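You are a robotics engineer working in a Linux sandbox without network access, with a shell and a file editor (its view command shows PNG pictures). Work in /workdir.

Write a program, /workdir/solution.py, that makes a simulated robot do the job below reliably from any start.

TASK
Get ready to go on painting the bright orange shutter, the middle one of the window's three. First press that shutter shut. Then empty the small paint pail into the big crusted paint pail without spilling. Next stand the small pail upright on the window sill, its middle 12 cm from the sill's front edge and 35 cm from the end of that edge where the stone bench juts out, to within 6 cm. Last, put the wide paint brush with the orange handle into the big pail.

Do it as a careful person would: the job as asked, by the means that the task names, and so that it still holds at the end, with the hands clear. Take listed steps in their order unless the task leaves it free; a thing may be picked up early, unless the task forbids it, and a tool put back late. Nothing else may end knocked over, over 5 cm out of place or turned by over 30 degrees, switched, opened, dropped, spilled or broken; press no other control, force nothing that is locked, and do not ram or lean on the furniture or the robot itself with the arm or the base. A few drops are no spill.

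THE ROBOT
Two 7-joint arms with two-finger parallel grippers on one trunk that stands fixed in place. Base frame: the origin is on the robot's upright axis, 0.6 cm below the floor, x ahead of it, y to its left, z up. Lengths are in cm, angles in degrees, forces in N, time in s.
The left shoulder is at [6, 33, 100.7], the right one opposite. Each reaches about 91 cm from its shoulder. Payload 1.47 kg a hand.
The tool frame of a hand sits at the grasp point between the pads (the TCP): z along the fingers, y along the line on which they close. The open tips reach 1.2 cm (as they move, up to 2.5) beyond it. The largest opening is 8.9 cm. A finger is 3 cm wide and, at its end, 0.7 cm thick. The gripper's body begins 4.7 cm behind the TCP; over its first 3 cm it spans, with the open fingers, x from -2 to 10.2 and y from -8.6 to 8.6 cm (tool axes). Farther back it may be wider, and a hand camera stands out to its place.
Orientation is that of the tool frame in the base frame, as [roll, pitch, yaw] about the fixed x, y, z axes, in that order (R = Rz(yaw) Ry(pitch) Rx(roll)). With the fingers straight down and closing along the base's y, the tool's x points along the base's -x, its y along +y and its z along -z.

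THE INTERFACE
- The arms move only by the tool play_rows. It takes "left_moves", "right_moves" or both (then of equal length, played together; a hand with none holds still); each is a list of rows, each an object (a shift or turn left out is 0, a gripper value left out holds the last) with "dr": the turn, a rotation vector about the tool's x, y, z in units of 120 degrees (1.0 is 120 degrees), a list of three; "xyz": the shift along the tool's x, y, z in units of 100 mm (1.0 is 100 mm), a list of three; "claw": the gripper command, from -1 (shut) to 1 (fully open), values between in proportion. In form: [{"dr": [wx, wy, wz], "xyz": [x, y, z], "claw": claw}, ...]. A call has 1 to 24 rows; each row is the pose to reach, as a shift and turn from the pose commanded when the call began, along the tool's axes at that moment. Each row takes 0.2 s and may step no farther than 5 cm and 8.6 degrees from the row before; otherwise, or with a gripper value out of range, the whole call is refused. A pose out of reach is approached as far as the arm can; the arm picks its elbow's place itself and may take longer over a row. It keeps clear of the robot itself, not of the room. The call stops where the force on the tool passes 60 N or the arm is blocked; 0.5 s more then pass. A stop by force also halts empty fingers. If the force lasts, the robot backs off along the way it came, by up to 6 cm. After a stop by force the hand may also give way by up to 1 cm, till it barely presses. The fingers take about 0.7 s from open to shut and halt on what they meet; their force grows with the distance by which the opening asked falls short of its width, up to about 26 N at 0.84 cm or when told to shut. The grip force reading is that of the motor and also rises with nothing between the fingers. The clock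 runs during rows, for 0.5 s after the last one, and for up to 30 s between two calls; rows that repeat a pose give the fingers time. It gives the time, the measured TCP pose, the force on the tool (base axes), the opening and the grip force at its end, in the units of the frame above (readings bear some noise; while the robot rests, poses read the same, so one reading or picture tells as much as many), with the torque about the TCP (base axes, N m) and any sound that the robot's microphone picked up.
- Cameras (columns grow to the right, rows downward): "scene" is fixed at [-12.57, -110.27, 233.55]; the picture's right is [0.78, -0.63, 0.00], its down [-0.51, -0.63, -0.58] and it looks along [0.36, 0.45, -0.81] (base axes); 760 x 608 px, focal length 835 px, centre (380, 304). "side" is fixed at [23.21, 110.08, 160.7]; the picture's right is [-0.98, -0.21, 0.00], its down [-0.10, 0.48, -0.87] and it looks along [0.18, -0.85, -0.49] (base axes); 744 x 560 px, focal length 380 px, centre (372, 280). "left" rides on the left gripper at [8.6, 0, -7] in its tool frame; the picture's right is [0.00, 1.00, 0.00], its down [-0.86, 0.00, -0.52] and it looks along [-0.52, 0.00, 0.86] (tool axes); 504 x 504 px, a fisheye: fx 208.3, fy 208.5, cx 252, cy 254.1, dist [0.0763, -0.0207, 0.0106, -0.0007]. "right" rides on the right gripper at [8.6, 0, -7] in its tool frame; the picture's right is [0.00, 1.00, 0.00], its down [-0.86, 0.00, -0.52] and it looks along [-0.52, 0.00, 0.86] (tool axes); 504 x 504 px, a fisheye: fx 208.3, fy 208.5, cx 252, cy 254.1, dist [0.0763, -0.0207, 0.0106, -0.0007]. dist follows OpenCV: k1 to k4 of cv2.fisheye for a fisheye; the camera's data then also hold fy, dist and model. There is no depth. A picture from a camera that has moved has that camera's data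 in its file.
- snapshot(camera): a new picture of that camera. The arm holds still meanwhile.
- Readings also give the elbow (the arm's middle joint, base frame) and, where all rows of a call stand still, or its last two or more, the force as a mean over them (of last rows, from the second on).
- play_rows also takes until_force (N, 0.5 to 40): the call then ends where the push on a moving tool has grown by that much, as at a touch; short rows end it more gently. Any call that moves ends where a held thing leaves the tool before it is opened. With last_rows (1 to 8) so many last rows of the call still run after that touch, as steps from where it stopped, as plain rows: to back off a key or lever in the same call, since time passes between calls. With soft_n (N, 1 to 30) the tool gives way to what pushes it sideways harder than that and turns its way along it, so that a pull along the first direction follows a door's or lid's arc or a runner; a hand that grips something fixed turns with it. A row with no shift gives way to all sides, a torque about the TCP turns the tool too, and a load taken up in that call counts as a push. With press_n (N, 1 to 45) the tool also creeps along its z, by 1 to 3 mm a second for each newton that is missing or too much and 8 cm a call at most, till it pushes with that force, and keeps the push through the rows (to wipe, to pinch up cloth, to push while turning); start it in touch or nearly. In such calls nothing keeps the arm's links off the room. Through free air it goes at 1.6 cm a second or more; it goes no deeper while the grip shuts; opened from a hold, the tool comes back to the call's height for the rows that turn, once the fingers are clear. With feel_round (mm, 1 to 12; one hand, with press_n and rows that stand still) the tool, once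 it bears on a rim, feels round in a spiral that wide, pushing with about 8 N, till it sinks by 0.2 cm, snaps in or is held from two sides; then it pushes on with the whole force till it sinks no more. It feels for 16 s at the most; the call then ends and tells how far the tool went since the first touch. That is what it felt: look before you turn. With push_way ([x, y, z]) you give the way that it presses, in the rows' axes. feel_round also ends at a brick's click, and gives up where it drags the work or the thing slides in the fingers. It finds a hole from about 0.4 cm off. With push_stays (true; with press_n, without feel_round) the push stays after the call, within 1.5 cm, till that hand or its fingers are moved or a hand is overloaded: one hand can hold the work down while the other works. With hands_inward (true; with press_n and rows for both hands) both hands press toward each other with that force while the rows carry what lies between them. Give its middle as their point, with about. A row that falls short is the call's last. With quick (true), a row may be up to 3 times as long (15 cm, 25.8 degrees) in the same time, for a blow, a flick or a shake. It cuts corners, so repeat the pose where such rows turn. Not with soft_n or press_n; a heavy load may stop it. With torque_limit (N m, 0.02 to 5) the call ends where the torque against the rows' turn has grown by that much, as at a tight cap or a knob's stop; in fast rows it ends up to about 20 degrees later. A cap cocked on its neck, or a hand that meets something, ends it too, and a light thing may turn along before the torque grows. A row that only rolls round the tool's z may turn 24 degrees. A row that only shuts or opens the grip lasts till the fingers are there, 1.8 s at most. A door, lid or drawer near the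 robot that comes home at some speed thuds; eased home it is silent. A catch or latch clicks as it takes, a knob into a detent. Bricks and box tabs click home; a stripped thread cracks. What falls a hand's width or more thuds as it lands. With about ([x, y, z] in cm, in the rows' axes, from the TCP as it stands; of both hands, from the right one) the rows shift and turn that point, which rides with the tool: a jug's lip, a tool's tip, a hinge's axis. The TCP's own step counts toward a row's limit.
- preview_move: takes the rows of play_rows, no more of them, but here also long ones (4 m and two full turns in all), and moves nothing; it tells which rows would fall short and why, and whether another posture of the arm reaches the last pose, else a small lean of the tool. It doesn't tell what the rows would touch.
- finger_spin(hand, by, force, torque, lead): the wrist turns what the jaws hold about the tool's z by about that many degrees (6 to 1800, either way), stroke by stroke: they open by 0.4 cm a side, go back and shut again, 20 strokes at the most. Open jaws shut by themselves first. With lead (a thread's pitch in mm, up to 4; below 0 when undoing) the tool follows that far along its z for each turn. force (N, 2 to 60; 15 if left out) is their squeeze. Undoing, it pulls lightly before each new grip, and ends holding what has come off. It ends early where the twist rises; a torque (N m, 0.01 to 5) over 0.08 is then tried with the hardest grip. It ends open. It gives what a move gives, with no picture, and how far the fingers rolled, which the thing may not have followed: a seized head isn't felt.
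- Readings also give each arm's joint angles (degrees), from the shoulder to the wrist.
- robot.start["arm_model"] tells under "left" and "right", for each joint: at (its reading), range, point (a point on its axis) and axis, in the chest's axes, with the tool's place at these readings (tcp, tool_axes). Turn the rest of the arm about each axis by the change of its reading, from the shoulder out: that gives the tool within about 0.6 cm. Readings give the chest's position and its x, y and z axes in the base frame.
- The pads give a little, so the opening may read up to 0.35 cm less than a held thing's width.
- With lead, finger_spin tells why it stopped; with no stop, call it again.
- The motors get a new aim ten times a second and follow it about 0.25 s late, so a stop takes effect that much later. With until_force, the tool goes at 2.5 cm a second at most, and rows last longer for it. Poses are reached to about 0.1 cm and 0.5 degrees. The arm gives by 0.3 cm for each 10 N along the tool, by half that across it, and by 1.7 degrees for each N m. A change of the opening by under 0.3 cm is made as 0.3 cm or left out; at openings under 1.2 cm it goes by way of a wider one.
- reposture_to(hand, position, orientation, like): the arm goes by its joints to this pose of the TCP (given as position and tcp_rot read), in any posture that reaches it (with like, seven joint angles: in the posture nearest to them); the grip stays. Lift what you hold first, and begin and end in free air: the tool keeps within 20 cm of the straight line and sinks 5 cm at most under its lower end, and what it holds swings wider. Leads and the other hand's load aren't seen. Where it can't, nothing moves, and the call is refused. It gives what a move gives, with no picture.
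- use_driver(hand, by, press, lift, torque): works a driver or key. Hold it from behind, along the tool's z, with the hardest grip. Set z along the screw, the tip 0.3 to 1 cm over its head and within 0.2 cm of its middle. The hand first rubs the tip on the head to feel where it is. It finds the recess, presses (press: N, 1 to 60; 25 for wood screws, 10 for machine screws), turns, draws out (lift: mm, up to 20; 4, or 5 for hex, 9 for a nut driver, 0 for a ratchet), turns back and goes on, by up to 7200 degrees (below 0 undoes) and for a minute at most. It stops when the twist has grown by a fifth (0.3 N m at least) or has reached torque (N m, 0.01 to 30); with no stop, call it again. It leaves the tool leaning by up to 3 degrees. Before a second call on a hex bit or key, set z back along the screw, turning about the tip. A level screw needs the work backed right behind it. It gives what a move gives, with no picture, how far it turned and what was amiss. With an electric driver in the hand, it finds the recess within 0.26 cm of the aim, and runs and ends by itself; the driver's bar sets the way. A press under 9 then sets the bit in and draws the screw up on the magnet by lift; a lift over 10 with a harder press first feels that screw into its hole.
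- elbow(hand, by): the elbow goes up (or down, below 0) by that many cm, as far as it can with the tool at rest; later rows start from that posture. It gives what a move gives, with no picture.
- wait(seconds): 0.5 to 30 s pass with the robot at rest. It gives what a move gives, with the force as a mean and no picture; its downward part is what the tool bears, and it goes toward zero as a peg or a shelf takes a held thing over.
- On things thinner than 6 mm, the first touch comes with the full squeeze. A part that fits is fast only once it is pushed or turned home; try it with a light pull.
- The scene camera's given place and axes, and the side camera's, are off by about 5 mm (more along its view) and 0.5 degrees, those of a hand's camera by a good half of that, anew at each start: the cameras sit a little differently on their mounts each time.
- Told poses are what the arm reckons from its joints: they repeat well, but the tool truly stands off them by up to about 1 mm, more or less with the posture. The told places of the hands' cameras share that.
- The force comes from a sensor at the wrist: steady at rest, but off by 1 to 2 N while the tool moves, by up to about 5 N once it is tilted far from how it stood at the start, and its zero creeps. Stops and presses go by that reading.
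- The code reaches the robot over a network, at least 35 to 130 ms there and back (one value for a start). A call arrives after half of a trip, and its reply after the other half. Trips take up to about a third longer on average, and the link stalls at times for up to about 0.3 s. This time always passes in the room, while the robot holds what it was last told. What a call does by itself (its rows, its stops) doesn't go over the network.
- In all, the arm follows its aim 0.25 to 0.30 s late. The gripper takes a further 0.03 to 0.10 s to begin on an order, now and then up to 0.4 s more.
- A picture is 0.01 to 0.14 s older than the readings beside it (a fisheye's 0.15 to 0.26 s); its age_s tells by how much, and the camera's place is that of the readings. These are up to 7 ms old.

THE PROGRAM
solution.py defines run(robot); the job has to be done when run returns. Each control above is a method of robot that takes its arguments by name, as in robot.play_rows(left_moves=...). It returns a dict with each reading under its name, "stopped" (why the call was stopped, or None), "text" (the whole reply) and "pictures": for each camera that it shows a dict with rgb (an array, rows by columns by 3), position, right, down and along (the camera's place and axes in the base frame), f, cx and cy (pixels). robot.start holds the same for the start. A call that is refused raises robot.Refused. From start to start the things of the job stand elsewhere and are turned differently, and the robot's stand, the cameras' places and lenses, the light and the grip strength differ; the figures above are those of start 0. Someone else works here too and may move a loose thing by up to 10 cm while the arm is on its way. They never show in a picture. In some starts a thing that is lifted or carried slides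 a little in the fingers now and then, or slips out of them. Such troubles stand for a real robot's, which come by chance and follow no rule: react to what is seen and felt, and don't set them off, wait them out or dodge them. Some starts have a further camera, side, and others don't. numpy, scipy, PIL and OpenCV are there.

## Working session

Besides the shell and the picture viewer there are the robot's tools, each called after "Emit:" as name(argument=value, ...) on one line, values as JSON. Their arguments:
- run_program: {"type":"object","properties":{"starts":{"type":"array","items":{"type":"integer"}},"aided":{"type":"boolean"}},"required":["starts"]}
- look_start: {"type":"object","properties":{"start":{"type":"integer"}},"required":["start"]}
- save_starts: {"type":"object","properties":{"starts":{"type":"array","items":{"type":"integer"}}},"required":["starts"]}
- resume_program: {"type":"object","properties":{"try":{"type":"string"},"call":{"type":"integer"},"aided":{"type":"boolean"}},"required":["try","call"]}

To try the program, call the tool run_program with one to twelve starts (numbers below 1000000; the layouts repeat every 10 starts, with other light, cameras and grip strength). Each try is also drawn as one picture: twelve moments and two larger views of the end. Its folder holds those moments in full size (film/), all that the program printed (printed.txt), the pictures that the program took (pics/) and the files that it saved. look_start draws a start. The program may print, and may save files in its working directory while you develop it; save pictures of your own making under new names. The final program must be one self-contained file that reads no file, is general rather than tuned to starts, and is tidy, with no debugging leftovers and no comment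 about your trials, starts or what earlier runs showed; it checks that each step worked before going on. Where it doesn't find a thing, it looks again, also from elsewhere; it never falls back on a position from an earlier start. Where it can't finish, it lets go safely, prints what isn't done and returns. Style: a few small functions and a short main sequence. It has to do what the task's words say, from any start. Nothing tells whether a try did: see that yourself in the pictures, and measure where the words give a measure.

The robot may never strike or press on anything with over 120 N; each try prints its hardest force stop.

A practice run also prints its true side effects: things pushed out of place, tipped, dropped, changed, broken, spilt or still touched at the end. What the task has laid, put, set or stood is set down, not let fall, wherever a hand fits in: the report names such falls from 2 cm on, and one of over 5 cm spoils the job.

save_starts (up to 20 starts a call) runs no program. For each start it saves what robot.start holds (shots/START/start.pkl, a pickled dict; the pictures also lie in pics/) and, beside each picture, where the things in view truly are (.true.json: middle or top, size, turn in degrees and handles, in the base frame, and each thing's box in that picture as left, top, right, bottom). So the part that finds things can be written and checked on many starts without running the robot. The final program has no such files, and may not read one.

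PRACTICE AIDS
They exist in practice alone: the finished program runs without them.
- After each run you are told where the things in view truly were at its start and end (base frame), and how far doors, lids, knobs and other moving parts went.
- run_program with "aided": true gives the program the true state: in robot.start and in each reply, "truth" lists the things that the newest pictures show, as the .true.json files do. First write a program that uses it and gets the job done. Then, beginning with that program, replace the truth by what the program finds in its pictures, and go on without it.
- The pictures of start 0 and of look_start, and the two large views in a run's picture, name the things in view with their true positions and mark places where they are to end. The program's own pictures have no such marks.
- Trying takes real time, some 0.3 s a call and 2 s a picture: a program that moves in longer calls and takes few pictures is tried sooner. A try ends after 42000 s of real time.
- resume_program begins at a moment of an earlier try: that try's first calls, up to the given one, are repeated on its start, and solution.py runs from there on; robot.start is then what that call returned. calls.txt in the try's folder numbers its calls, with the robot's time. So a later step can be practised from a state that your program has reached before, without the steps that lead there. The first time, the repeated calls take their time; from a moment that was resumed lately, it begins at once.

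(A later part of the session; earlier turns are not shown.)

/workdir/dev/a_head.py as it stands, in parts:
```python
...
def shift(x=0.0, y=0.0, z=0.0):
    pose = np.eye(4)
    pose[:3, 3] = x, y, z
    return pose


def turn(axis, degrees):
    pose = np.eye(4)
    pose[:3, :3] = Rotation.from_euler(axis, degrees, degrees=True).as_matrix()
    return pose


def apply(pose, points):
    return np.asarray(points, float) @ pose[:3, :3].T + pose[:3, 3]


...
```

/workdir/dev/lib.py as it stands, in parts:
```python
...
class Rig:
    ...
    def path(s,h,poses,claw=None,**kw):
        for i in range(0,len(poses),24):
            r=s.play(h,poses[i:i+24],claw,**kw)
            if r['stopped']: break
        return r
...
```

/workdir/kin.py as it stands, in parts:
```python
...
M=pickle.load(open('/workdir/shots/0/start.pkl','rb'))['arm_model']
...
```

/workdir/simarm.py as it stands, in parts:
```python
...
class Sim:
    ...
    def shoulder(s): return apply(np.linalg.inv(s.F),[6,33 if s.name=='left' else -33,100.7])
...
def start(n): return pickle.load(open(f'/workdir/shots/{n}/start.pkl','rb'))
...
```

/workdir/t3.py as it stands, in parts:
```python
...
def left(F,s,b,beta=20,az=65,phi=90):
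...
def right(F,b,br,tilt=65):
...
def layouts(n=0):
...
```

```bash
cd /workdir && cat dev/x_base.py dev/x_full.py && cat t3.py simarm.py kin.py dv.py room.py showlog.py
```

```text
import pickle
class View:
    def __init__(s,pic,frame): pass
TRUTH={}; LOG=[]
_call=Rig.call
def call(self,control,**a):
    r=_call(self,control,**a)
    for t in r.get('truth') or []: TRUTH[t['name']]=t
    if control=='snapshot': LOG.append((TAG[0],{c:dict(p) for c,p in r['pictures'].items()},dict(TRUTH),{k:v for k,v in r.items() if k not in('pictures','text','truth')}))
    if control=='preview_move' and 'short' in r['text']: print('   preview',r['text'][:200])
    if control=='play_rows' and ((r['stopped'] and 'as was asked' not in r['stopped']) or 'short' in r['text']): print('   !',r['stopped'],[l for l in r['text'].split('\n') if 'short' in l])
    if 'sound' in r.get('text',''): print('   ',[l for l in r['text'].split('\n') if 'sound' in l])
    return r
Rig.call=call
TAG=['']
def snap(h,tag):
    TAG[0]=tag; h.look()
def st(h,tag):
    r=h.rig.reading; n=h.name
    print(tag,'t',r['time'],np.round(h.pose[:3,3],1),'F',r[n+'_ft_force'],'T',r[n+'_torque'],'w',r[n+'_grip_width'],'q',np.round(r[n+'_joint angles']).astype(int).tolist())
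def run(robot):
    try: main(robot)
    finally: pickle.dump((LOG,{k:v for k,v in robot.start.items()}),open('log.pkl','wb'))
PAIL_GRIP = shift(-7.7,0,-0.65) @ turn('y',-15) @ turn('z',-90) @ shift(-0.5) @ turn('y',160) @ shift(z=2.15)
def setup(robot):
    for t in robot.start['truth']: TRUTH[t['name']]=t
    rig=Rig(robot)
    if 'wide window sill' not in TRUTH: rig.look('left')
    top=np.array(TRUTH['wide window sill']['top']); piv=np.array(TRUTH['orange shutter']['pivot'])
    d=top-piv; yaw=np.degrees(np.arctan2(d[1],d[0]))-96.1
    rig.frame=shift(*top)@turn('z',yaw)@shift(-13.5,32)
    return rig,rig.left,rig.right,yaw
def main(robot):
    rig=Rig(robot); L,R=rig.left,rig.right
    homeL=L.pose
    x,y,z=homeL[:3,3]
    L.go(pointing(x-2,y-15,z-3,15)); snap(L,'survey1')
    L.go(pointing(x-2,y+15,z-3,15)); snap(L,'survey2')
    R.go(shift(-6)@R.pose); snap(R,'survey3')
    for t in robot.start['truth']: TRUTH.setdefault(t['name'],t)
    top=np.array(TRUTH['wide window sill']['top']); piv=np.array(TRUTH['orange shutter']['pivot'])
    d=top-piv; yaw=np.degrees(np.arctan2(d[1],d[0]))-96.1
    rig.frame=shift(*top)@turn('z',yaw)@shift(-13.5,32)
    where=lambda n: rig.local(TRUTH[n]['centre'])
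    def need(ok,h,tag):
        if not ok: st(h,'SHORT '+tag)
    need(R.go(pointing(-8,R.shoulder[1]-25,36,25)),R,'sh0'); snap(R,'shutter0')
    hy=rig.local(piv)[1]
    need(R.go(pointing(2,hy+20,26,25)),R,'sh1'); snap(R,'shutter1')
    need(R.go(pointing(12,hy+22,30,45),opening=0),R,'pre')
    R.go(pointing(29,hy+22,30,45),cm=1,until_force=15); st(R,'pressed')
    R.go(pointing(16,hy+22,30,45))
    need(R.go(pointing(2,hy+20,26,25),opening=9),R,'sh2'); snap(R,'shutter2'); print('shutter',TRUTH['orange shutter']['now'])
    b=where('crusted paint pail')
    need(R.go(pointing(b[0]-16,b[1]-26,36,0,55)),R,'watch'); snap(R,'watch0')
    s=where('small paint pail')
    need(L.go(pointing(s[0]-5,s[1]-5,28,5)),L,'small0'); snap(L,'small0')
    for i in range(3):
        s=where('small paint pail')
        G=shift(s[0],s[1],12.55)@turn('z',65)@PAIL_GRIP
        need(L.go(G@shift(z=-9),opening=4.6),L,'above'); snap(L,'small1')
        if np.linalg.norm(where('small paint pail')-s)<0.5: break
        print('MOVED small',where('small paint pail')-s)
    zero=L.load()
    need(L.go(G,cm=1,until_force=6),L,'at')
    L.grip(0); st(L,'gripped')
    def pail(tag,show=False):
        snap(R,'watch_'+tag); t=TRUTH['small paint pail']
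        est=apply(L.pose@np.linalg.inv(PAIL_GRIP),[0,0,-6.25]); tl=np.degrees(np.arccos((L.pose@np.linalg.inv(PAIL_GRIP))[2,2]))
        off=where('small paint pail')-est
        if show or np.linalg.norm(off)>1 or abs(tl-t['tilt'])>4: st(L,f"{tag} off {np.round(off,1)} tilt {t['tilt']} vs {tl:.0f}")
    L.go(shift(z=3)@G,cm=1,eased=True); print('weight',round(L.load()-zero,1)); snap(L,'held0'); pail('lift')
    L.go(shift(z=19)@G,cm=2.5,eased=True); pail('high')
    def pour(t):
        b=where('crusted paint pail')
        ahead=np.interp(t,[0,25,50,90],[14,4,1,0]); side=np.interp(t,[25,50,90],[4,3,2])
        h=16.05+max(3,12.55*np.cos(np.radians(t))-1.2*np.sin(np.radians(t))+2.5)
        return shift(b[0],b[1],h)@turn('z',90)@shift(ahead,side)@turn('y',t)@shift(-7.7)@PAIL_GRIP
    L.reaches(*[pour(t) for t in (0,25,50,75,100,120)])
    b0=where('crusted paint pail')
    need(L.go(pour(0),cm=2,degrees=4,eased=True),L,'over'); pail('over'); snap(L,'held1')
    if np.linalg.norm(b0-where('crusted paint pail'))>1: print('MOVED big',where('crusted paint pail')-b0); L.go(pour(0),cm=1.5,eased=True); b0=where('crusted paint pail')
    need(L.follow([pour(t) for t in np.linspace(0,25,13)[1:]]),L,'p25'); pail('p25'); snap(L,'held2')
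    if np.linalg.norm(b0-where('crusted paint pail'))>1: print('MOVED big2',where('crusted paint pail')-b0); L.go(pour(25),cm=1.5,eased=True)
    w=[]
    for a,c in ((25,40),(40,50),(50,60),(60,90),(90,120)):
        need(L.follow([pour(t) for t in np.arange(a+1.25,c+.1,1.25)]+[pour(c)]),L,f'p{c}'); w.append(float(round(L.load()-zero,1)))
    L.load(3); pail('end',True)
    need(L.follow([pour(t) for t in range(115,-1,-5)]),L,'back'); print(w,'empty',round(L.load()-zero,1))
    G=shift(*GOAL,12.55)@turn('z',65)@PAIL_GRIP
    L.go(shift(z=19)@G); L.go(shift(z=2)@G); pail('low'); snap(L,'held3')
    L.go(shift(z=-1.5)@G,cm=0.4,until_force=3); pail('down')
    L.grip(4.6); L.go(L.pose@shift(z=-9)); 
    L.go(pointing(GOAL[0]-5,GOAL[1]-5,28,5),opening=9); snap(L,'small2'); print('final',np.round(where('small paint pail'),1),TRUTH['small paint pail']['tilt'])
    b=where('crusted paint pail')
    need(L.go(pointing(b[0]-12,b[1]+28,38,0,-30)),L,'lwatch'); snap(L,'lwatch0')
    snap(R,'watch1')
    p=where('wide paint brush')
    need(R.go(pointing(p[0]-4,p[1],24,20)),R,'brush0'); snap(R,'brush0')
    s0=R.pose; need(R.follow([s0@turn('z',-a) for a in np.linspace(0,180,10)[1:]]),R,'flip')
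    def brush():
        p=where('wide paint brush'); return shift(p[0],p[1],0)@turn('z',TRUTH['wide paint brush']['yaw']-yaw)
    def GRIP(tilt):
        a=np.radians(tilt); return shift(0.2,0,0.2)@turn('y',180-tilt)@turn('z',180)@shift(1.5,0,-2.35)
    for i in range(3):
        B=brush()
        for tilt in (65,50,35,20):
            if R.reaches(shift(z=8)@B@GRIP(tilt),B@GRIP(tilt)): break
        need(R.go(shift(z=8)@B@GRIP(tilt),opening=5.5),R,'babove'); snap(R,'brush2')
        if apart(B,brush())[0]<0.5: break
        print('MOVED brush',np.round(brush()[:2,3]-B[:2,3],1),apart(B,brush()))
    zero=R.load()
    R.go(shift(z=2)@B@GRIP(tilt),until_force=5)
    ok=R.go(shift(z=-1.5)@B@GRIP(tilt),cm=0.3,until_force=3); print('tilt',tilt,'touch',ok,np.round((R.pose-B@GRIP(tilt))[:3,3],2))
    R.go(shift(z=0.15)@R.pose); R.grip(0); st(R,'gripped'); snap(R,'brush3')
    held=np.linalg.inv(B)@R.pose
    def bst(tag,show=False):
        snap(R,'brush_'+tag); t=TRUTH['wide paint brush']; E=R.pose@np.linalg.inv(held)
        off=where('wide paint brush')-apply(E,[0,0,0.85]); tl=np.degrees(np.arccos(E[2,2]))
        if show or np.linalg.norm(off)>0.5 or abs(tl-t['tilt'])>3: st(R,f"{tag} off {np.round(off,1)} tilt {t['tilt']} vs {tl:.0f}")
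    R.go(shift(z=4)@R.pose,cm=1.5); print('weight',round(R.load()-zero,1)); bst('lift')
    b=where('crusted paint pail'); v=b-R.shoulder; az=np.degrees(np.arctan2(v[1],v[0]))
    def lean(th,up):
        b=where('crusted paint pail')
        return shift(b[0],b[1],16.05+up)@turn('z',az)@shift(-11.3)@turn('y',th)@shift(4.0)@held
    side=shift(0,-25,0)@lean(0,5)
    R.reaches(side,lean(0,5),lean(30,4),lean(58,3),lean(58,0))
    need(R.go(side),R,'side'); bst('side'); need(R.go(lean(0,5)),R,'top'); bst('top'); snap(L,'lwatch1')
    if np.linalg.norm(b-where('crusted paint pail'))>1: print('MOVED big3'); R.go(lean(0,5))
    need(R.follow([lean(t,5-t/29) for t in np.linspace(0,58,13)[1:]]),R,'in'); bst('in')
    ok=R.go(lean(58,-0.5),cm=0.4,until_force=2.5); bst(f'down {ok} {np.round((R.pose-lean(58,0))[2,3],1)}',True)
    c0=where('wide paint brush')
    if apart(R.pose,lean(58,0))[0]<4:
        R.grip(4.5); R.go(R.pose@shift(2,0,-7),cm=1.5); snap(R,'brush4'); snap(L,'lwatch2'); print('settled',np.round(where('wide paint brush')-c0,1),TRUTH['wide paint brush']['tilt'],TRUTH.get('bristles',{}).get('now'))
        R.go(shift(-8,-8,8)@R.pose,opening=9); snap(R,'brush5')
from simarm import *
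import sys
def facing(x,y,z,pitch=0,yaw=0): return pointing(x,y,z,pitch,yaw)@turn('z',180)
def PG(beta=20): return shift(-7.7,0,-0.65) @ turn('y',-15) @ turn('z',-90) @ shift(-0.5) @ turn('y',180-beta) @ turn('z',180) @ shift(z=2.15)
def pour(b,t,G,phi=90):
    ahead=np.interp(t,[0,25,50,90],[14,4,1,0]); side=np.interp(t,[25,50,90],[4,3,2])
    h=16.05+max(3,12.55*np.cos(np.radians(t))-1.2*np.sin(np.radians(t))+2.5)
    return shift(b[0],b[1],h)@turn('z',phi)@shift(ahead,side)@turn('y',t)@shift(-7.7)@G
def BG(tilt): return shift(0.2,0,0.2)@turn('y',180-tilt)@turn('z',180)@shift(1.5,0,-2.35)
def neutral(H,P):
    w=apply(H.F@P,[0,0,-24.7])-apply(H.F,H.shoulder); az=np.degrees(np.arctan2(w[1],w[0]))*(1 if H.name=='right' else -1)
    H.like(P,[az,-10,0,110,0,80,az])
def left(F,s,b,beta=20,az=65,phi=90):
    L=Sim('left',start(0),F); out=[]; G=PG(beta)
    neutral(L,facing(s[0]-10,s[1]-3,30,20)); out.append(L.rep('look'))
    P=shift(s[0],s[1],12.55)@turn('z',az)@G
    L.go(P@shift(z=-9)); L.go(P); out.append(L.rep('grasp')); L.go(shift(z=19)@P); L.go(pour(b,0,G,phi))
    L.follow([pour(b,t,G,phi) for t in range(5,31,5)]); out.append(L.rep('p30'))
    L.follow([pour(b,t,G,phi) for t in range(35,121,5)]); out.append(L.rep('p120'))
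    L.follow([pour(b,t,G,phi) for t in range(115,-1,-5)]); P=shift(12,-35,12.55)@turn('z',az)@G
    L.go(shift(z=19)@P); L.go(P); L.go(P@shift(z=-9)); L.go(facing(2,-38,30,20)); out.append(L.rep('goal'))
    return out
def right(F,b,br,tilt=65):
    R=Sim('right',start(0),F); out=[]; hy=-163.4
    neutral(R,facing(0,R.shoulder[1]-22,42,40)); out.append(R.rep('ready'))
    R.go(facing(4,hy+18,36,40)); R.go(facing(12,hy+22,40,68)); R.go(facing(26,hy+22,40,68)); out.append(R.rep('press'))
    R.go(facing(12,hy+22,40,68)); R.go(facing(4,hy+18,36,40)); R.go(facing(b[0]-10,b[1]-28,38,40,55)); out.append(R.rep('watch'))
    B=shift(br[0],br[1])@turn('z',br[2]); G=BG(tilt)
    R.go(B@facing(-4,0,22,35)); R.go(shift(z=8)@B@G); R.go(B@G); out.append(R.rep('brush'))
    v=np.r_[b,0]-R.shoulder; az=np.degrees(np.arctan2(v[1],v[0]))
    lean=lambda th,up: shift(b[0],b[1],16.05+up)@turn('z',az)@shift(-11.3)@turn('y',th)@shift(4.0)@G
    R.go(shift(z=4)@B@G); R.go(shift(8,br[1],28)@turn('z',br[2])@turn('y',40)@G); R.go(lean(40,14)); out.append(R.rep('over'))
    R.go(lean(58,3)); R.go(lean(58,0)); out.append(R.rep('in'))
    return out
def layouts(n=0):
    for k in range(10):
        F,yaw=trueframe(k); T=truth(k); loc=lambda n: apply(np.linalg.inv(F),T[n]['centre'])[:2]
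        yield k,F,loc('small paint pail'),loc('crusted paint pail'),(6.2,-139.8,27.6)
    rs=np.random.RandomState(1)
    for k in range(n):
        F,_=trueframe([1,4,6,9,3][k%5]); s=np.array([rs.uniform(8.5,19.5),rs.uniform(-50,-30)]); b=np.array([rs.uniform(9,15),rs.uniform(-88,-65)])
        a=rs.uniform(0,6.28)
        yield f'r{[1,4,6,9,3][k%5]} {s.round()} {b.round()}',F,s,b,(6.2+abs(5*np.cos(a)),-139.8+9*np.sin(a),27.6)
if __name__=='__main__':
    for k,F,s,b,br in layouts():
        if k in (0,1,3,4,6): print(k,'L',' | '.join(left(F,s,b))); print(k,'R',' | '.join(right(F,b,br)))
from dv import *
import kin
class Sim:
    def __init__(s,name,start,F):
        s.name=name; s.q=np.array(start[name+'_joint angles'],float); s.F=F; s.rg=np.array(kin.M[name]['range']); s.worst=np.full(7,999.); s.err=0
    @property
    def pose(s):
        x,R,_,_=kin.fk(s.name,s.q); P=np.eye(4); P[:3,:3]=R; P[:3,3]=x; return np.linalg.inv(s.F)@P
    @property
    def shoulder(s): return apply(np.linalg.inv(s.F),[6,33 if s.name=='left' else -33,100.7])
    def follow(s,poses):
        for P in poses:
            P=s.F@P; s.q,e=kin.ik(s.name,P[:3,3],P[:3,:3],s.q,25); s.err=max(s.err,e)
            s.worst=np.minimum(s.worst,np.minimum(s.q-s.rg[:,0],s.rg[:,1]-s.q))
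    def go(s,P): s.follow(glide(s.pose,P,4,7))
    def like(s,P,q):
        P=s.F@P; s.q,e=kin.ik(s.name,P[:3,3],P[:3,:3],q,200)
    def rep(s,tag):
        r=f"{tag} q{np.round(s.q).astype(int).tolist()} m{s.worst.min():.0f}(j{s.worst.argmin()+1}) e{s.err:.1f}"; s.worst[:]=999; s.err=0; return r
def start(n): return pickle.load(open(f'/workdir/shots/{n}/start.pkl','rb'))
if __name__=='__main__':
    F,yaw=trueframe(3); R=Sim('right',start(3),F)
    R.go(np.linalg.inv(F)@shift(-6)@F@R.pose); R.go(pointing(-8,R.shoulder[1]-25,36,25)); print(R.rep('sh0')); R.go(pointing(-3.8,-132.7,31.9,25)); print(R.rep('real [68, -116, -33, 125, -85, 126, -176]'))
    F,yaw=trueframe(1); R=Sim('right',start(1),F)
    R.go(np.linalg.inv(F)@shift(-6)@F@R.pose); R.go(pointing(-8,R.shoulder[1]-25,36,25)); print(R.rep('real [-22, -14, -10, 119, 14, 56, 139]')); R.go(pointing(2,-143.3,26,25)); print(R.rep('real [-24, 15, -12, 102, 26, 46, 127]'))
    R.go(pointing(11,-133.5,30,45));print(R.rep('real [-18, 11, -3, 109, 47, 24, 119]')); R.go(pointing(25.8,-133.5,30,45));print(R.rep('real [-12, 39, -8, 70, 35, 32, 138]'))
    L=Sim('left',start(1),F); L.go(pointing(9.2,-42,28,5)); print(L.rep('real [121, -74, -68, 90, -76, 106, -141]'))
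import pickle, numpy as np
from scipy.spatial.transform import Rotation as Rot
M=pickle.load(open('/workdir/shots/0/start.pkl','rb'))['arm_model']
CH=np.array([0,0,100.7])
def rod(a,t):
    K=np.array([[0,-a[2],a[1]],[a[2],0,-a[0]],[-a[1],a[0],0]]); return np.eye(3)+np.sin(t)*K+(1-np.cos(t))*K@K
def fk(h,q):
    m=M[h]; R=np.eye(3); t=np.zeros(3); P=[];A=[]
    for i in range(7):
        a=np.array(m['axis'][i]); a=a/np.linalg.norm(a); p=np.array(m['point'][i])
        P.append(R@p+t+CH); A.append(R@a)
        Ri=rod(a,np.radians(q[i]-m['at'][i])); t=R@(p-Ri@p)+t; R=R@Ri
    return R@np.array(m['tcp'])+t+CH, R@np.array(m['tool_axes']).T, np.array(P), np.array(A)
def ik(h,p,Rg,q0,it=60):
    q=np.array(q0,float); rg=np.array(M[h]['range'])
    for _ in range(it):
        x,R,P,A=fk(h,q)
        e=np.r_[p-x,20*Rot.from_matrix(Rg@R.T).as_rotvec()]
        if np.linalg.norm(e)<0.02: break
        J=np.vstack([np.cross(A,x-P).T,20*A.T])
        n=np.linalg.norm(e); 
        if n>5: e=e*5/n
        dq=J.T@np.linalg.solve(J@J.T+1.0*np.eye(6),e)
        q=np.clip(q+np.degrees(dq),rg[:,0]+2,rg[:,1]-2)
    x,R,P,A=fk(h,q)
    return q,np.linalg.norm(np.r_[p-x,20*Rot.from_matrix(Rg@R.T).as_rotvec()])
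import pickle, json, glob, numpy as np, cv2
from PIL import Image
from room import truth
for f in ('a_head','c_view'): exec(open(f'/workdir/dev/{f}.py').read())
def trueframe(s):
    T=truth(s%10); top=np.array(T['wide window sill']['top']); piv=np.array(T['orange shutter']['pivot'])
    d=top-piv; yaw=np.degrees(np.arctan2(d[1],d[0]))-96.1
    return shift(*top)@turn('z',yaw)@shift(-13.5,32),yaw
def log(run):
    return pickle.load(open(f'/workdir/runs/{run}/log.pkl','rb'))
def rgb(c,seen=None,gain=1):
    im=np.clip((np.exp(c)-12)*gain,0,255).astype(np.uint8)
    return im if seen is None else im*seen[...,None]
import pickle, json, sys, glob, numpy as np
def truth(s):
    T={}
    for f in glob.glob(f'shots/{s}/pics/*.true.json'):
        for t in json.load(open(f))['things']: T[t['name']]=t
    return T
if __name__=='__main__':
  for s in range(20):
    T=truth(s)
    top=np.array(T['wide window sill']['top']); piv=np.array(T['orange shutter']['pivot'])
    d=top[:2]-piv[:2]; 
    ang=np.degrees(np.arctan2(d[1],d[0]))
    yaw=ang-95.7+0  # start 0: yaw -4 -> 
    yaw=ang-95.9
    a=np.radians(yaw); R=np.array([[np.cos(a),-np.sin(a)],[np.sin(a),np.cos(a)]])
    f=lambda p: np.round(R.T@(np.array(p[:2])-top[:2]),1)
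    print(s,'yaw %.2f'%yaw,T['wide window sill']['yaw'],'robot',f([0,0]),'small',f(T['small paint pail']['centre']),'big',f(T['crusted paint pail']['centre']),'brush',f(T['wide paint brush']['centre']),round(T['wide paint brush']['yaw']-yaw,1),'piv',f(piv),'c',f(T['orange shutter']['centre']),'h',f(T['orange shutter']['handles'][0]),T['orange shutter']['now'], top[2], list(set(T)-{'wide window sill','small paint pail','crusted paint pail','wide paint brush','orange shutter'}))
import sys,pickle,numpy as np
from PIL import Image, ImageDraw
run,cols,size=sys.argv[1],int(sys.argv[2]),int(sys.argv[3]); tags=sys.argv[4:]
L,s=pickle.load(open(f'runs/{run}/log.pkl','rb'))
ims=[]
for t in tags:
    for tag,p,T,r in L:
        if tag.startswith(t):
            im=Image.fromarray(list(p.values())[0]['rgb']); im=im.resize((size,int(size*im.height/im.width)),Image.LANCZOS); ImageDraw.Draw(im).text((3,3),tag,fill=(255,255,0)); ims.append(im)
W=Image.new('RGB',(cols*size,((len(ims)+cols-1)//cols)*size))
for k,im in enumerate(ims): W.paste(im,((k%cols)*size,(k//cols)*size))
W.save('v/m.png')
```

View /workdir/start0/pics/000_scene.png

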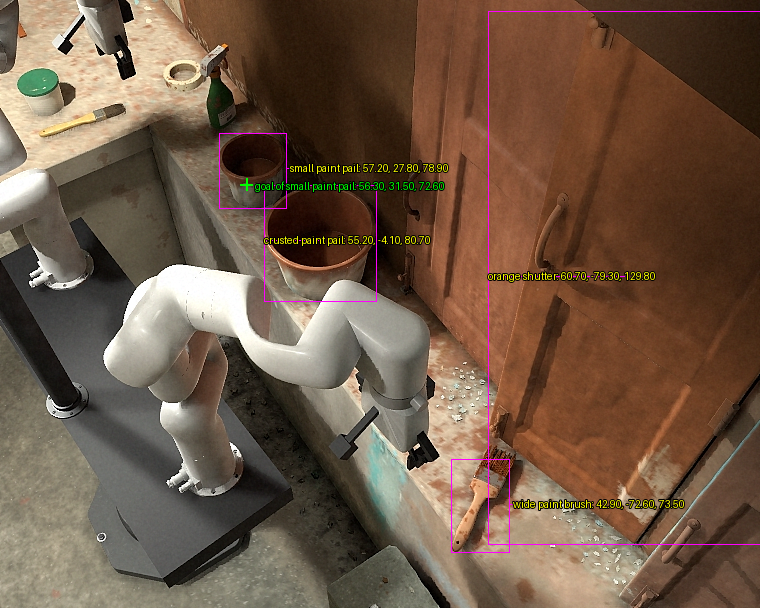

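```bash
cd /workdir && python3 -c "
import kin, numpy as np
for h in ('left','right'):
    print(h); 
    for k,v in kin.M[h].items(): print('  ',k,np.round(v,2).tolist())
" && cat > /tmp/a.py <<'E'
import sys; sys.path.insert(0,'/workdir')
from t3 import *
for k,F,s,b,br in layouts():
    L=Sim('left',start(0),F);R=Sim('right',start(0),F)
    print(k,'Lsh',L.shoulder.round(0),'Rsh',R.shoulder.round(0),'s',s.round(0),'b',b.round(0), 'Lstart', apply(np.linalg.inv(F),start(k)['left_position']).round(0), 'Rstart', apply(np.linalg.inv(F),start(k)['right_position']).round(0), np.round(start(k)['right_joint angles']).tolist())
E
python3 /tmp/a.py; python3 showlog.py 006_start1 5 320 survey shutter watch0 small held lwatch brush0 brush2 brush3
```

```text
left
   at [89.53, -52.33, -32.63, 96.73, -31.93, 126.24, -132.03]
   range [[-175.0, 175.0], [-116.0, 118.0], [-175.0, 175.0], [-3.0, 181.0], [-175.0, 175.0], [-95.0, 178.0], [-175.0, 175.0]]
   point [[6.0, 33.0, 0.0], [6.0, 33.0, 0.0], [5.81, 56.19, 17.91], [8.66, 53.51, 21.41], [27.61, 38.6, 46.94], [27.61, 38.6, 46.94], [32.7, 32.97, 37.23]]
   axis [[0.0, 0.0, -1.0], [1.0, 0.01, 0.0], [0.01, -0.79, -0.61], [0.84, 0.34, -0.43], [-0.54, 0.6, -0.59], [0.74, 0.67, 0.0], [0.0, -0.0, 1.0]]Traceback (most recent call last):
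  File "<string>", line 5, in <module>
    for k,v in kin.M[h].items(): print('  ',k,np.round(v,2).tolist())
                                              ~~~~~~~~^^^^^
    return _wrapfunc(a, 'round', decimals=decimals, out=out)
    return _wrapit(obj, method, *args, **kwds)
    result = getattr(arr, method)(*args, **kwds)
numpy._core._exceptions._UFuncOutputCastingError: Cannot cast ufunc 'multiply' output from dtype('float64') to dtype('bool') with casting rule 'same_kind'
python3.13: can't open file '/tmp/a.py': [Errno 2] No such file or directory
```

```bash
cd /workdir && cat > /tmp/a.py <<'E'
import sys; sys.path.insert(0,'/workdir')
from t3 import *
for k,F,s,b,br in layouts():
    L=Sim('left',start(0),F);R=Sim('right',start(0),F)
    print(k,'Lsh',L.shoulder.round(0),'Rsh',R.shoulder.round(0),'s',s.round(0),'b',b.round(0), 'Lstart', apply(np.linalg.inv(F),start(k)['left_position']).round(0), 'Rstart', apply(np.linalg.inv(F),start(k)['right_position']).round(0), np.round(start(k)['right_joint angles']).tolist(), np.round(start(k)['left_position']).tolist(),np.round(start(k)['right_position']).tolist(),np.round(start(k)['right_tcp_rot']).tolist())
E
python3 /tmp/a.py; python3 showlog.py 006_start1 5 320 survey shutter watch0 small held lwatch brush0 brush2 brush3
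```

```text
0 Lsh [-38. -37.  28.] Rsh [ -33. -103.   28.] s [ 13. -39.] b [ 14. -71.] Lstart [-12. -35.  50.] Rstart [ -13. -138.   50.] [-46.0, -7.0, -15.0, 80.0, -2.0, 106.0, 118.0] [33.0, 33.0, 123.0] [24.0, -69.0, 123.0] [-180.0, 0.0, -180.0]
1 Lsh [-47. -43.  28.] Rsh [ -50. -109.   28.] s [ 14. -37.] b [ 15. -73.] Lstart [-20. -44.  50.] Rstart [ -25. -141.   50.] [-28.0, -7.0, -18.0, 80.0, -2.0, 107.0, 132.0] [33.0, 33.0, 123.0] [32.0, -63.0, 123.0] [180.0, -0.0, -180.0]
2 Lsh [-31. -35.  29.] Rsh [ -34. -101.   29.] s [ 19. -46.] b [ 12. -75.] Lstart [ -5. -36.  51.] Rstart [ -17. -137.   51.] [-46.0, -7.0, -14.0, 80.0, -2.0, 107.0, 120.0] [33.0, 33.0, 123.0] [25.0, -68.0, 123.0] [-180.0, 0.0, 180.0]
3 Lsh [-36. -34.  29.] Rsh [ -32. -100.   29.] s [ 18. -43.] b [ 12. -79.] Lstart [ -9. -32.  52.] Rstart [ -5. -98.  52.] [65.0, -42.0, -30.0, 99.0, -22.0, 117.0, -148.0] [33.0, 33.0, 123.0] [33.0, -33.0, 123.0] [180.0, 0.0, 180.0]
4 Lsh [-25. -62.  30.] Rsh [ -18. -127.   30.] s [ 13. -45.] b [ 13. -82.] Lstart [  2. -59.  52.] Rstart [   9. -125.   52.] [65.0, -42.0, -30.0, 99.0, -22.0, 117.0, -148.0] [33.0, 33.0, 123.0] [33.0, -33.0, 123.0] [-180.0, 0.0, 180.0]
5 Lsh [-31. -37.  30.] Rsh [ -37. -103.   30.] s [ 18. -44.] b [ 14. -79.] Lstart [ -5. -39.  52.] Rstart [ -19. -138.   52.] [-44.0, -7.0, -13.0, 80.0, -2.0, 106.0, 123.0] [33.0, 33.0, 123.0] [27.0, -67.0, 123.0] [-180.0, 0.0, 180.0]
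6 Lsh [-24. -49.  29.] Rsh [ -28. -115.   29.] s [  9. -45.] b [ 15. -73.] Lstart [  3. -51.  52.] Rstart [  -3. -147.   52.] [-26.0, -7.0, -19.0, 80.0, -2.0, 107.0, 134.0] [33.0, 33.0, 123.0] [33.0, -63.0, 123.0] [180.0, 0.0, -180.0]
7 Lsh [-34. -39.  28.] Rsh [ -40. -105.   28.] s [ 19. -44.] b [ 10. -81.] Lstart [ -8. -41.  50.] Rstart [ -21. -140.   50.] [-37.0, -7.0, -17.0, 80.0, -2.0, 107.0, 126.0] [33.0, 33.0, 123.0] [29.0, -66.0, 123.0] [-180.0, 0.0, -180.0]
8 Lsh [-25. -54.  29.] Rsh [ -19. -120.   29.] s [ 13. -39.] b [ 11. -71.] Lstart [  2. -52.  51.] Rstart [   8. -117.   51.] [65.0, -42.0, -30.0, 99.0, -22.0, 117.0, -148.0] [33.0, 33.0, 123.0] [33.0, -33.0, 123.0] [180.0, 0.0, -180.0]
9 Lsh [-30. -31.  28.] Rsh [-30. -97.  28.] s [ 19. -42.] b [ 15. -71.] Lstart [ -3. -31.  51.] Rstart [ -3. -97.  51.] [65.0, -42.0, -30.0, 99.0, -22.0, 117.0, -148.0] [33.0, 33.0, 123.0] [33.0, -33.0, 123.0] [180.0, -0.0, 180.0]
```

View /workdir/v/m.png

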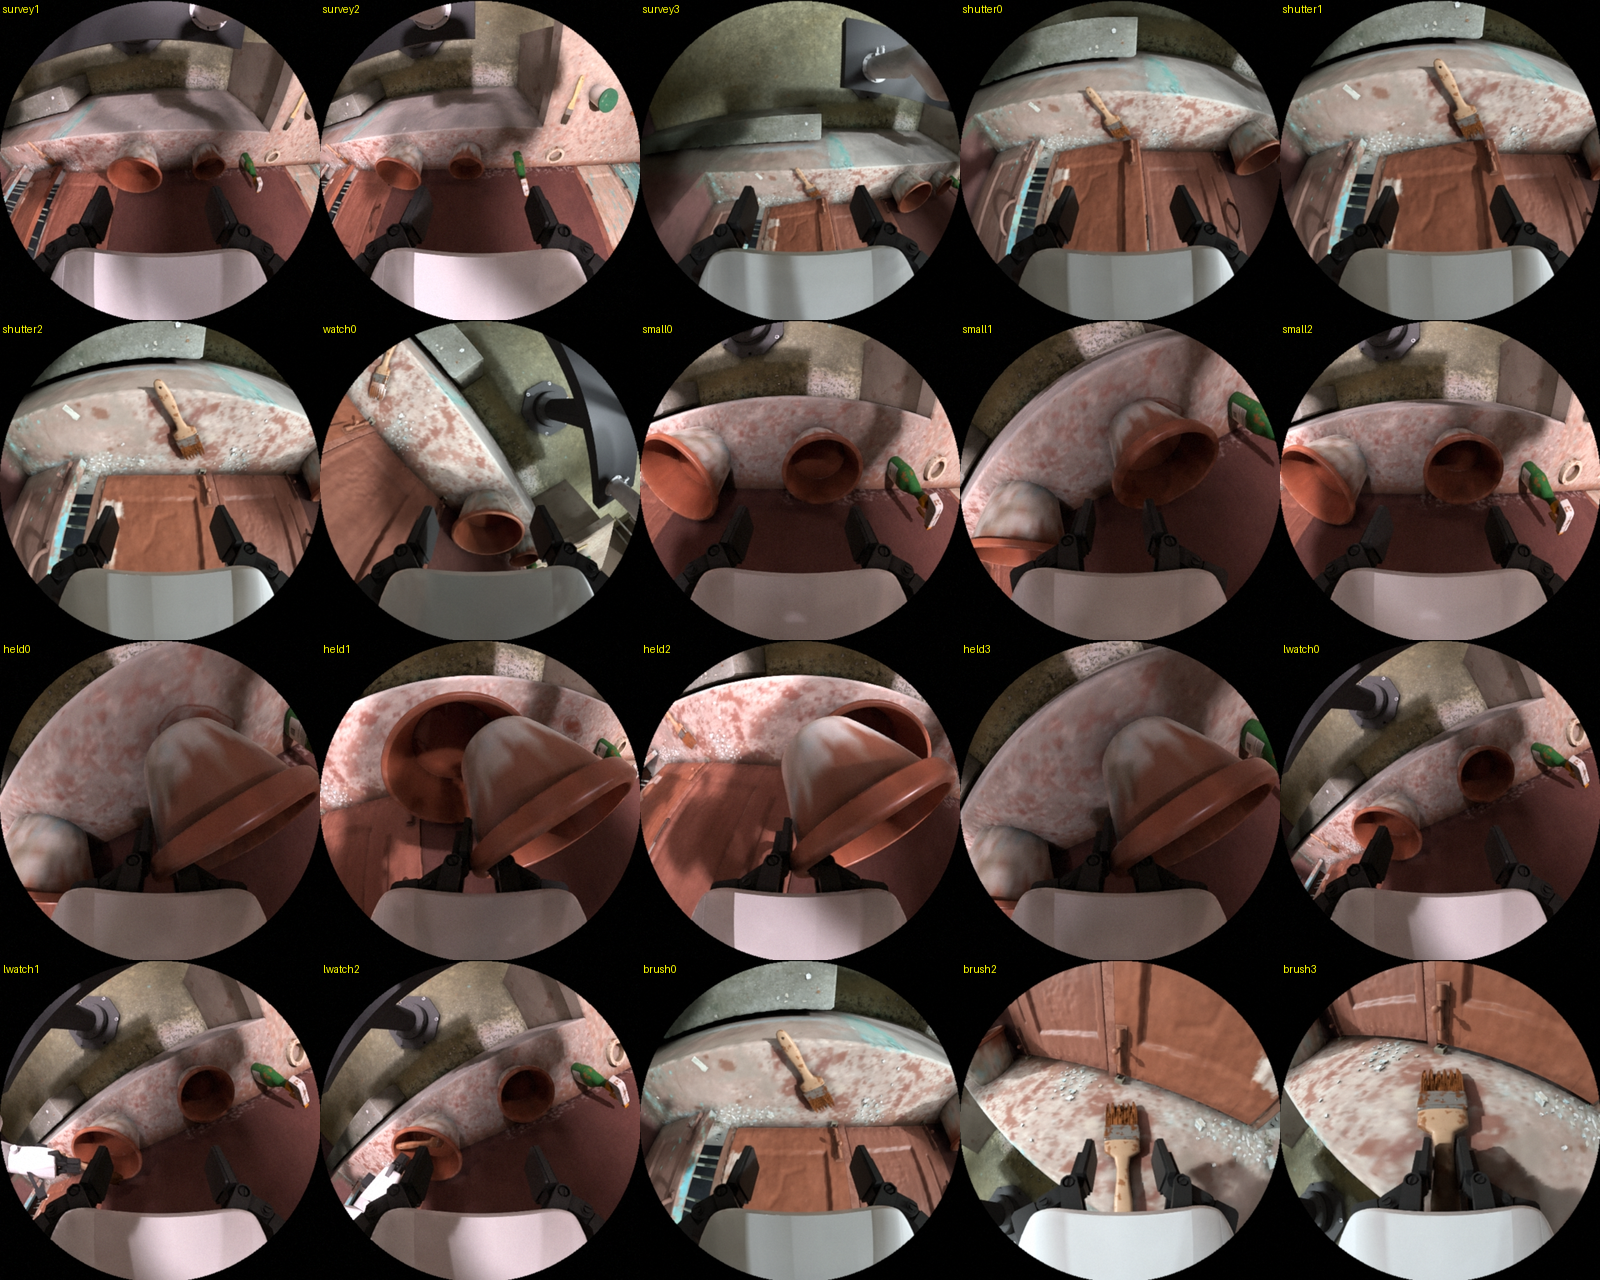

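```bash
cd /workdir && nproc && cat > t4.py <<'E'
from t3 import *
from multiprocessing import Pool
import re
def rand(k):
    rs=np.random.RandomState(k)
    base=shift(rs.uniform(-56,-26),rs.uniform(-97,-62),-rs.uniform(70.5,73))@turn('z',rs.uniform(-7,7))
    F=np.linalg.inv(base)
    while True:
        s=np.array([rs.uniform(8.5,19.5),rs.uniform(-52,-30)]); b=np.array([rs.uniform(9,15),rs.uniform(-88,-65)])
        if np.linalg.norm(s-b)>27: break
    a=rs.uniform(0,6.28)
    return F,s,b,(6.2+abs(5*np.cos(a)),-139.8+9*np.sin(a),27.6)
def marg(out): return [(o.split()[0],int(re.search(r' m(-?\d+)',o).group(1)),re.search(r'\(j(\d)',o).group(1)) for o in out]
def job(k):
    F,s,b,br=rand(k); base=np.linalg.inv(F)[:2,3]
    res=[]
    for beta in (-10,0,10):
        m=marg(left(F,s,b,beta)); w=min(m,key=lambda t:t[1]); res.append(f'{w[1]:3d} {w[0]:5s} j{w[2]}')
    for tilt in (65,50,35):
        m=marg(right(F,b,br,tilt)); w=min(m,key=lambda t:t[1]); res.append(f'{w[1]:3d} {w[0]:5s} j{w[2]}')
    return base[0],f'{base.round()} s{s.round()} b{b.round()} '+' | '.join(res)
if __name__=='__main__':
    with Pool(8) as p:
        for x,l in sorted(p.map(job,range(48))): print(l)
E
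OMP_NUM_THREADS=1 timeout 550 python3 t4.py
```

```text
2
[-56. -79.] s[ 10. -47.] b[ 12. -82.]   2 p30   j4 |   6 goal  j4 |  49 p120  j2 |  30 brush j7 |  49 brush j7 |   2 over  j4
[-55. -70.] s[  9. -31.] b[ 12. -82.]   2 p30   j4 |   2 p30   j4 |   2 p30   j4 |  28 brush j7 |  42 brush j7 |  54 over  j4
[-55. -87.] s[ 12. -39.] b[  9. -68.]  56 grasp j4 |  55 grasp j4 |  51 grasp j4 |  19 brush j7 |   2 over  j4 |   2 in    j4
[-54. -70.] s[ 19. -40.] b[ 12. -86.]   2 p30   j4 |   2 p30   j4 |   2 p30   j4 |  26 brush j7 |  38 brush j7 |  59 brush j7
[-53. -70.] s[ 19. -38.] b[ 10. -75.]   2 p30   j4 |   2 p120  j2 |  47 goal  j4 |  46 brush j7 |  31 over  j4 |  20 over  j4
[-53. -63.] s[ 16. -34.] b[ 13. -78.]   2 p30   j4 |   2 p30   j4 |   2 p120  j2 |   2 watch j2 |   2 watch j2 |   2 watch j2
[-53. -76.] s[ 12. -33.] b[ 13. -76.]   2 p30   j4 |  43 p30   j4 |  42 p120  j2 |  33 brush j7 |  47 brush j7 |  23 in    j4
[-51. -71.] s[  9. -32.] b[ 14. -87.]   2 p30   j4 |   2 p30   j4 |   2 p30   j4 |  39 brush j7 |  50 brush j7 |  26 over  j4
[-51. -96.] s[ 13. -41.] b[  9. -77.]  65 grasp j4 |  63 grasp j4 |  60 grasp j4 |  17 brush j7 |  30 brush j7 |   2 over  j4
[-50. -80.] s[ 10. -45.] b[ 11. -72.]  43 p30   j4 |  52 grasp j4 |  50 grasp j4 |  14 brush j7 |  26 brush j7 |  41 brush j4
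[-49. -67.] s[ 14. -39.] b[ 14. -76.]   2 p120  j4 |   2 p30   j4 |   2 p120  j1 |  25 brush j7 |  35 brush j7 |  52 brush j7
[-49. -79.] s[ 12. -47.] b[ 13. -84.]   2 p30   j4 |  40 p30   j4 |  32 p120  j2 |  26 brush j7 |  41 brush j7 |  46 in    j4
[-49. -81.] s[ 16. -41.] b[ 15. -79.]   2 p120  j4 |  45 goal  j4 |  42 goal  j4 |  21 brush j7 |  35 brush j7 |   6 in    j4
[-48. -95.] s[ 10. -39.] b[ 10. -73.]  49 grasp j4 |  47 grasp j4 |  39 grasp j4 |  20 brush j7 |   2 in    j4 |   2 in    j4
[-47. -63.] s[ 11. -49.] b[ 14. -86.]   2 p30   j4 |   2 p30   j4 |   2 p30   j4 |  34 brush j7 |  44 brush j7 |  53 press j4
[-47. -78.] s[ 17. -38.] b[ 13. -75.]  38 goal  j4 |  38 goal  j4 |  36 goal  j4 |  25 brush j7 |  39 brush j7 |  18 in    j4
[-47. -79.] s[ 18. -48.] b[ 11. -77.]  37 p30   j4 |  48 goal  j4 |  47 goal  j4 |  28 brush j7 |  37 brush j7 |  45 watch j4
[-45. -64.] s[ 15. -36.] b[  9. -66.]  42 goal  j4 |  42 goal  j4 |  42 goal  j4 |  41 over  j4 |  34 over  j4 |  29 over  j4
[-44. -67.] s[ 15. -39.] b[ 10. -79.]   2 p30   j4 |   2 p30   j4 |   2 p120  j1 |  22 brush j7 |  32 brush j7 |  48 brush j7
[-44. -95.] s[ 13. -45.] b[ 12. -74.]  45 grasp j4 |  43 grasp j4 |  38 grasp j4 |  17 brush j7 |  19 in    j4 |   3 in    j4
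[-43. -72.] s[ 10. -50.] b[ 10. -80.]  33 goal  j4 |  33 goal  j4 |  32 goal  j4 |  23 brush j7 |  34 brush j7 |  49 watch j4
[-43. -68.] s[ 13. -30.] b[ 14. -83.]   2 p30   j4 |   2 p30   j4 |   2 p30   j4 |  37 brush j7 |  43 brush j7 |  50 press j4
[-43. -96.] s[ 13. -45.] b[ 10. -74.]  45 grasp j4 |  43 grasp j4 |  38 grasp j4 |   6 brush j7 |  16 brush j7 |   2 in    j4
[-42. -86.] s[ 17. -50.] b[ 13. -82.]  38 goal  j4 |  38 goal  j4 |  32 goal  j4 |  21 brush j7 |  31 brush j7 |  42 watch j4
[-41. -70.] s[ 12. -31.] b[ 12. -81.]  26 p120  j2 |  11 p120  j2 |  13 p120  j2 |  34 brush j7 |  43 brush j7 |  54 press j4
[-40. -64.] s[ 11. -37.] b[ 10. -79.]   2 p30   j4 |   2 p120  j2 |  11 p120  j2 |  37 over  j4 |  49 brush j7 |  26 over  j4
[-40. -69.] s[ 15. -40.] b[ 12. -77.]  29 goal  j4 |  29 goal  j4 |  27 goal  j4 |  36 brush j7 |  44 brush j7 |  51 watch j4
[-40. -72.] s[ 13. -38.] b[ 12. -67.]  32 goal  j4 |  32 goal  j4 |  31 goal  j4 |  27 brush j7 |  36 brush j7 |  38 watch j4
[-39. -72.] s[ 18. -32.] b[ 10. -83.]   2 p30   j4 |  19 p120  j2 |  10 p120  j2 |  22 brush j7 |  32 brush j7 |  45 watch j4
[-38. -66.] s[  9. -37.] b[ 11. -76.]   2 p30   j4 |  34 grasp j4 |  12 p120  j2 |  32 over  j4 |  43 brush j7 |  46 watch j4
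[-37. -84.] s[ 19. -44.] b[ 15. -83.]  30 goal  j4 |  27 goal  j4 |  19 goal  j4 |  19 brush j7 |  29 brush j7 |  42 watch j4
[-36. -79.] s[ 18. -35.] b[ 13. -65.]  28 goal  j4 |  27 goal  j4 |  19 goal  j4 |   9 brush j7 |  20 brush j7 |  30 brush j4
[-34. -76.] s[ 17. -44.] b[ 10. -82.]  25 goal  j4 |  22 goal  j4 |  14 goal  j4 |  25 brush j7 |  34 brush j7 |  41 watch j4
[-34. -77.] s[ 17. -41.] b[ 10. -68.]  23 goal  j4 |  23 goal  j4 |  17 goal  j4 |  18 brush j7 |  28 brush j7 |  28 brush j4
[-33. -96.] s[  9. -41.] b[ 14. -74.]  31 grasp j4 |  24 grasp j4 |  18 grasp j4 |   5 brush j7 |  15 brush j7 |  20 brush j4
[-33. -89.] s[ 19. -42.] b[ 13. -70.]  36 goal  j4 |  33 goal  j4 |  26 goal  j4 |  11 brush j7 |  21 brush j7 |  23 brush j4
[-32. -75.] s[ 12. -31.] b[  9. -78.]  25 goal  j4 |  10 p120  j2 |   9 p120  j2 |  21 brush j7 |  29 brush j7 |  32 watch j4
[-31. -93.] s[ 12. -39.] b[ 11. -79.]  28 grasp j4 |  22 grasp j4 |  16 grasp j4 |   4 brush j7 |  15 brush j7 |  22 brush j4
[-31. -91.] s[ 12. -40.] b[ 11. -81.]  23 grasp j4 |  17 grasp j4 |  10 grasp j4 |   2 brush j7 |   8 brush j7 |  18 brush j4
[-30. -84.] s[ 17. -34.] b[ 10. -67.]  29 goal  j4 |  27 goal  j4 |  19 goal  j4 |  13 brush j7 |  21 brush j4 |  21 brush j4
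[-30. -87.] s[ 13. -40.] b[ 13. -68.]  26 grasp j4 |  24 goal  j4 |  16 goal  j4 |  10 brush j7 |  18 brush j7 |  19 brush j4
[-30. -77.] s[ 13. -49.] b[ 13. -78.]  19 goal  j4 |  15 goal  j4 |   8 goal  j4 |  18 brush j7 |  27 brush j7 |  34 watch j4
[-30. -63.] s[ 11. -52.] b[ 12. -79.]  25 goal  j4 |  25 goal  j4 |  21 goal  j4 |  24 in    j4 |  34 in    j4 |  46 press j4
[-29. -85.] s[ 10. -39.] b[ 12. -78.]  13 grasp j4 |   6 grasp j4 |   2 grasp j4 |   3 brush j7 |  14 brush j7 |  24 brush j4
[-28. -81.] s[ 15. -37.] b[ 10. -71.]  20 goal  j4 |  15 goal  j4 |   8 goal  j4 |   2 brush j7 |   9 brush j7 |  17 brush j4
[-27. -73.] s[ 12. -36.] b[ 15. -81.]  19 p120  j2 |   9 p120  j2 |   3 goal  j4 |  12 brush j7 |  22 brush j7 |  37 brush j7
[-27. -78.] s[ 16. -47.] b[ 15. -88.]  23 goal  j4 |  17 goal  j4 |  10 goal  j4 |   3 brush j7 |  14 brush j7 |  22 brush j4
[-26. -78.] s[ 13. -42.] b[  9. -84.]  12 goal  j4 |   5 goal  j2 |   2 grasp j4 |   7 brush j7 |  17 brush j7 |  31 brush j4
```

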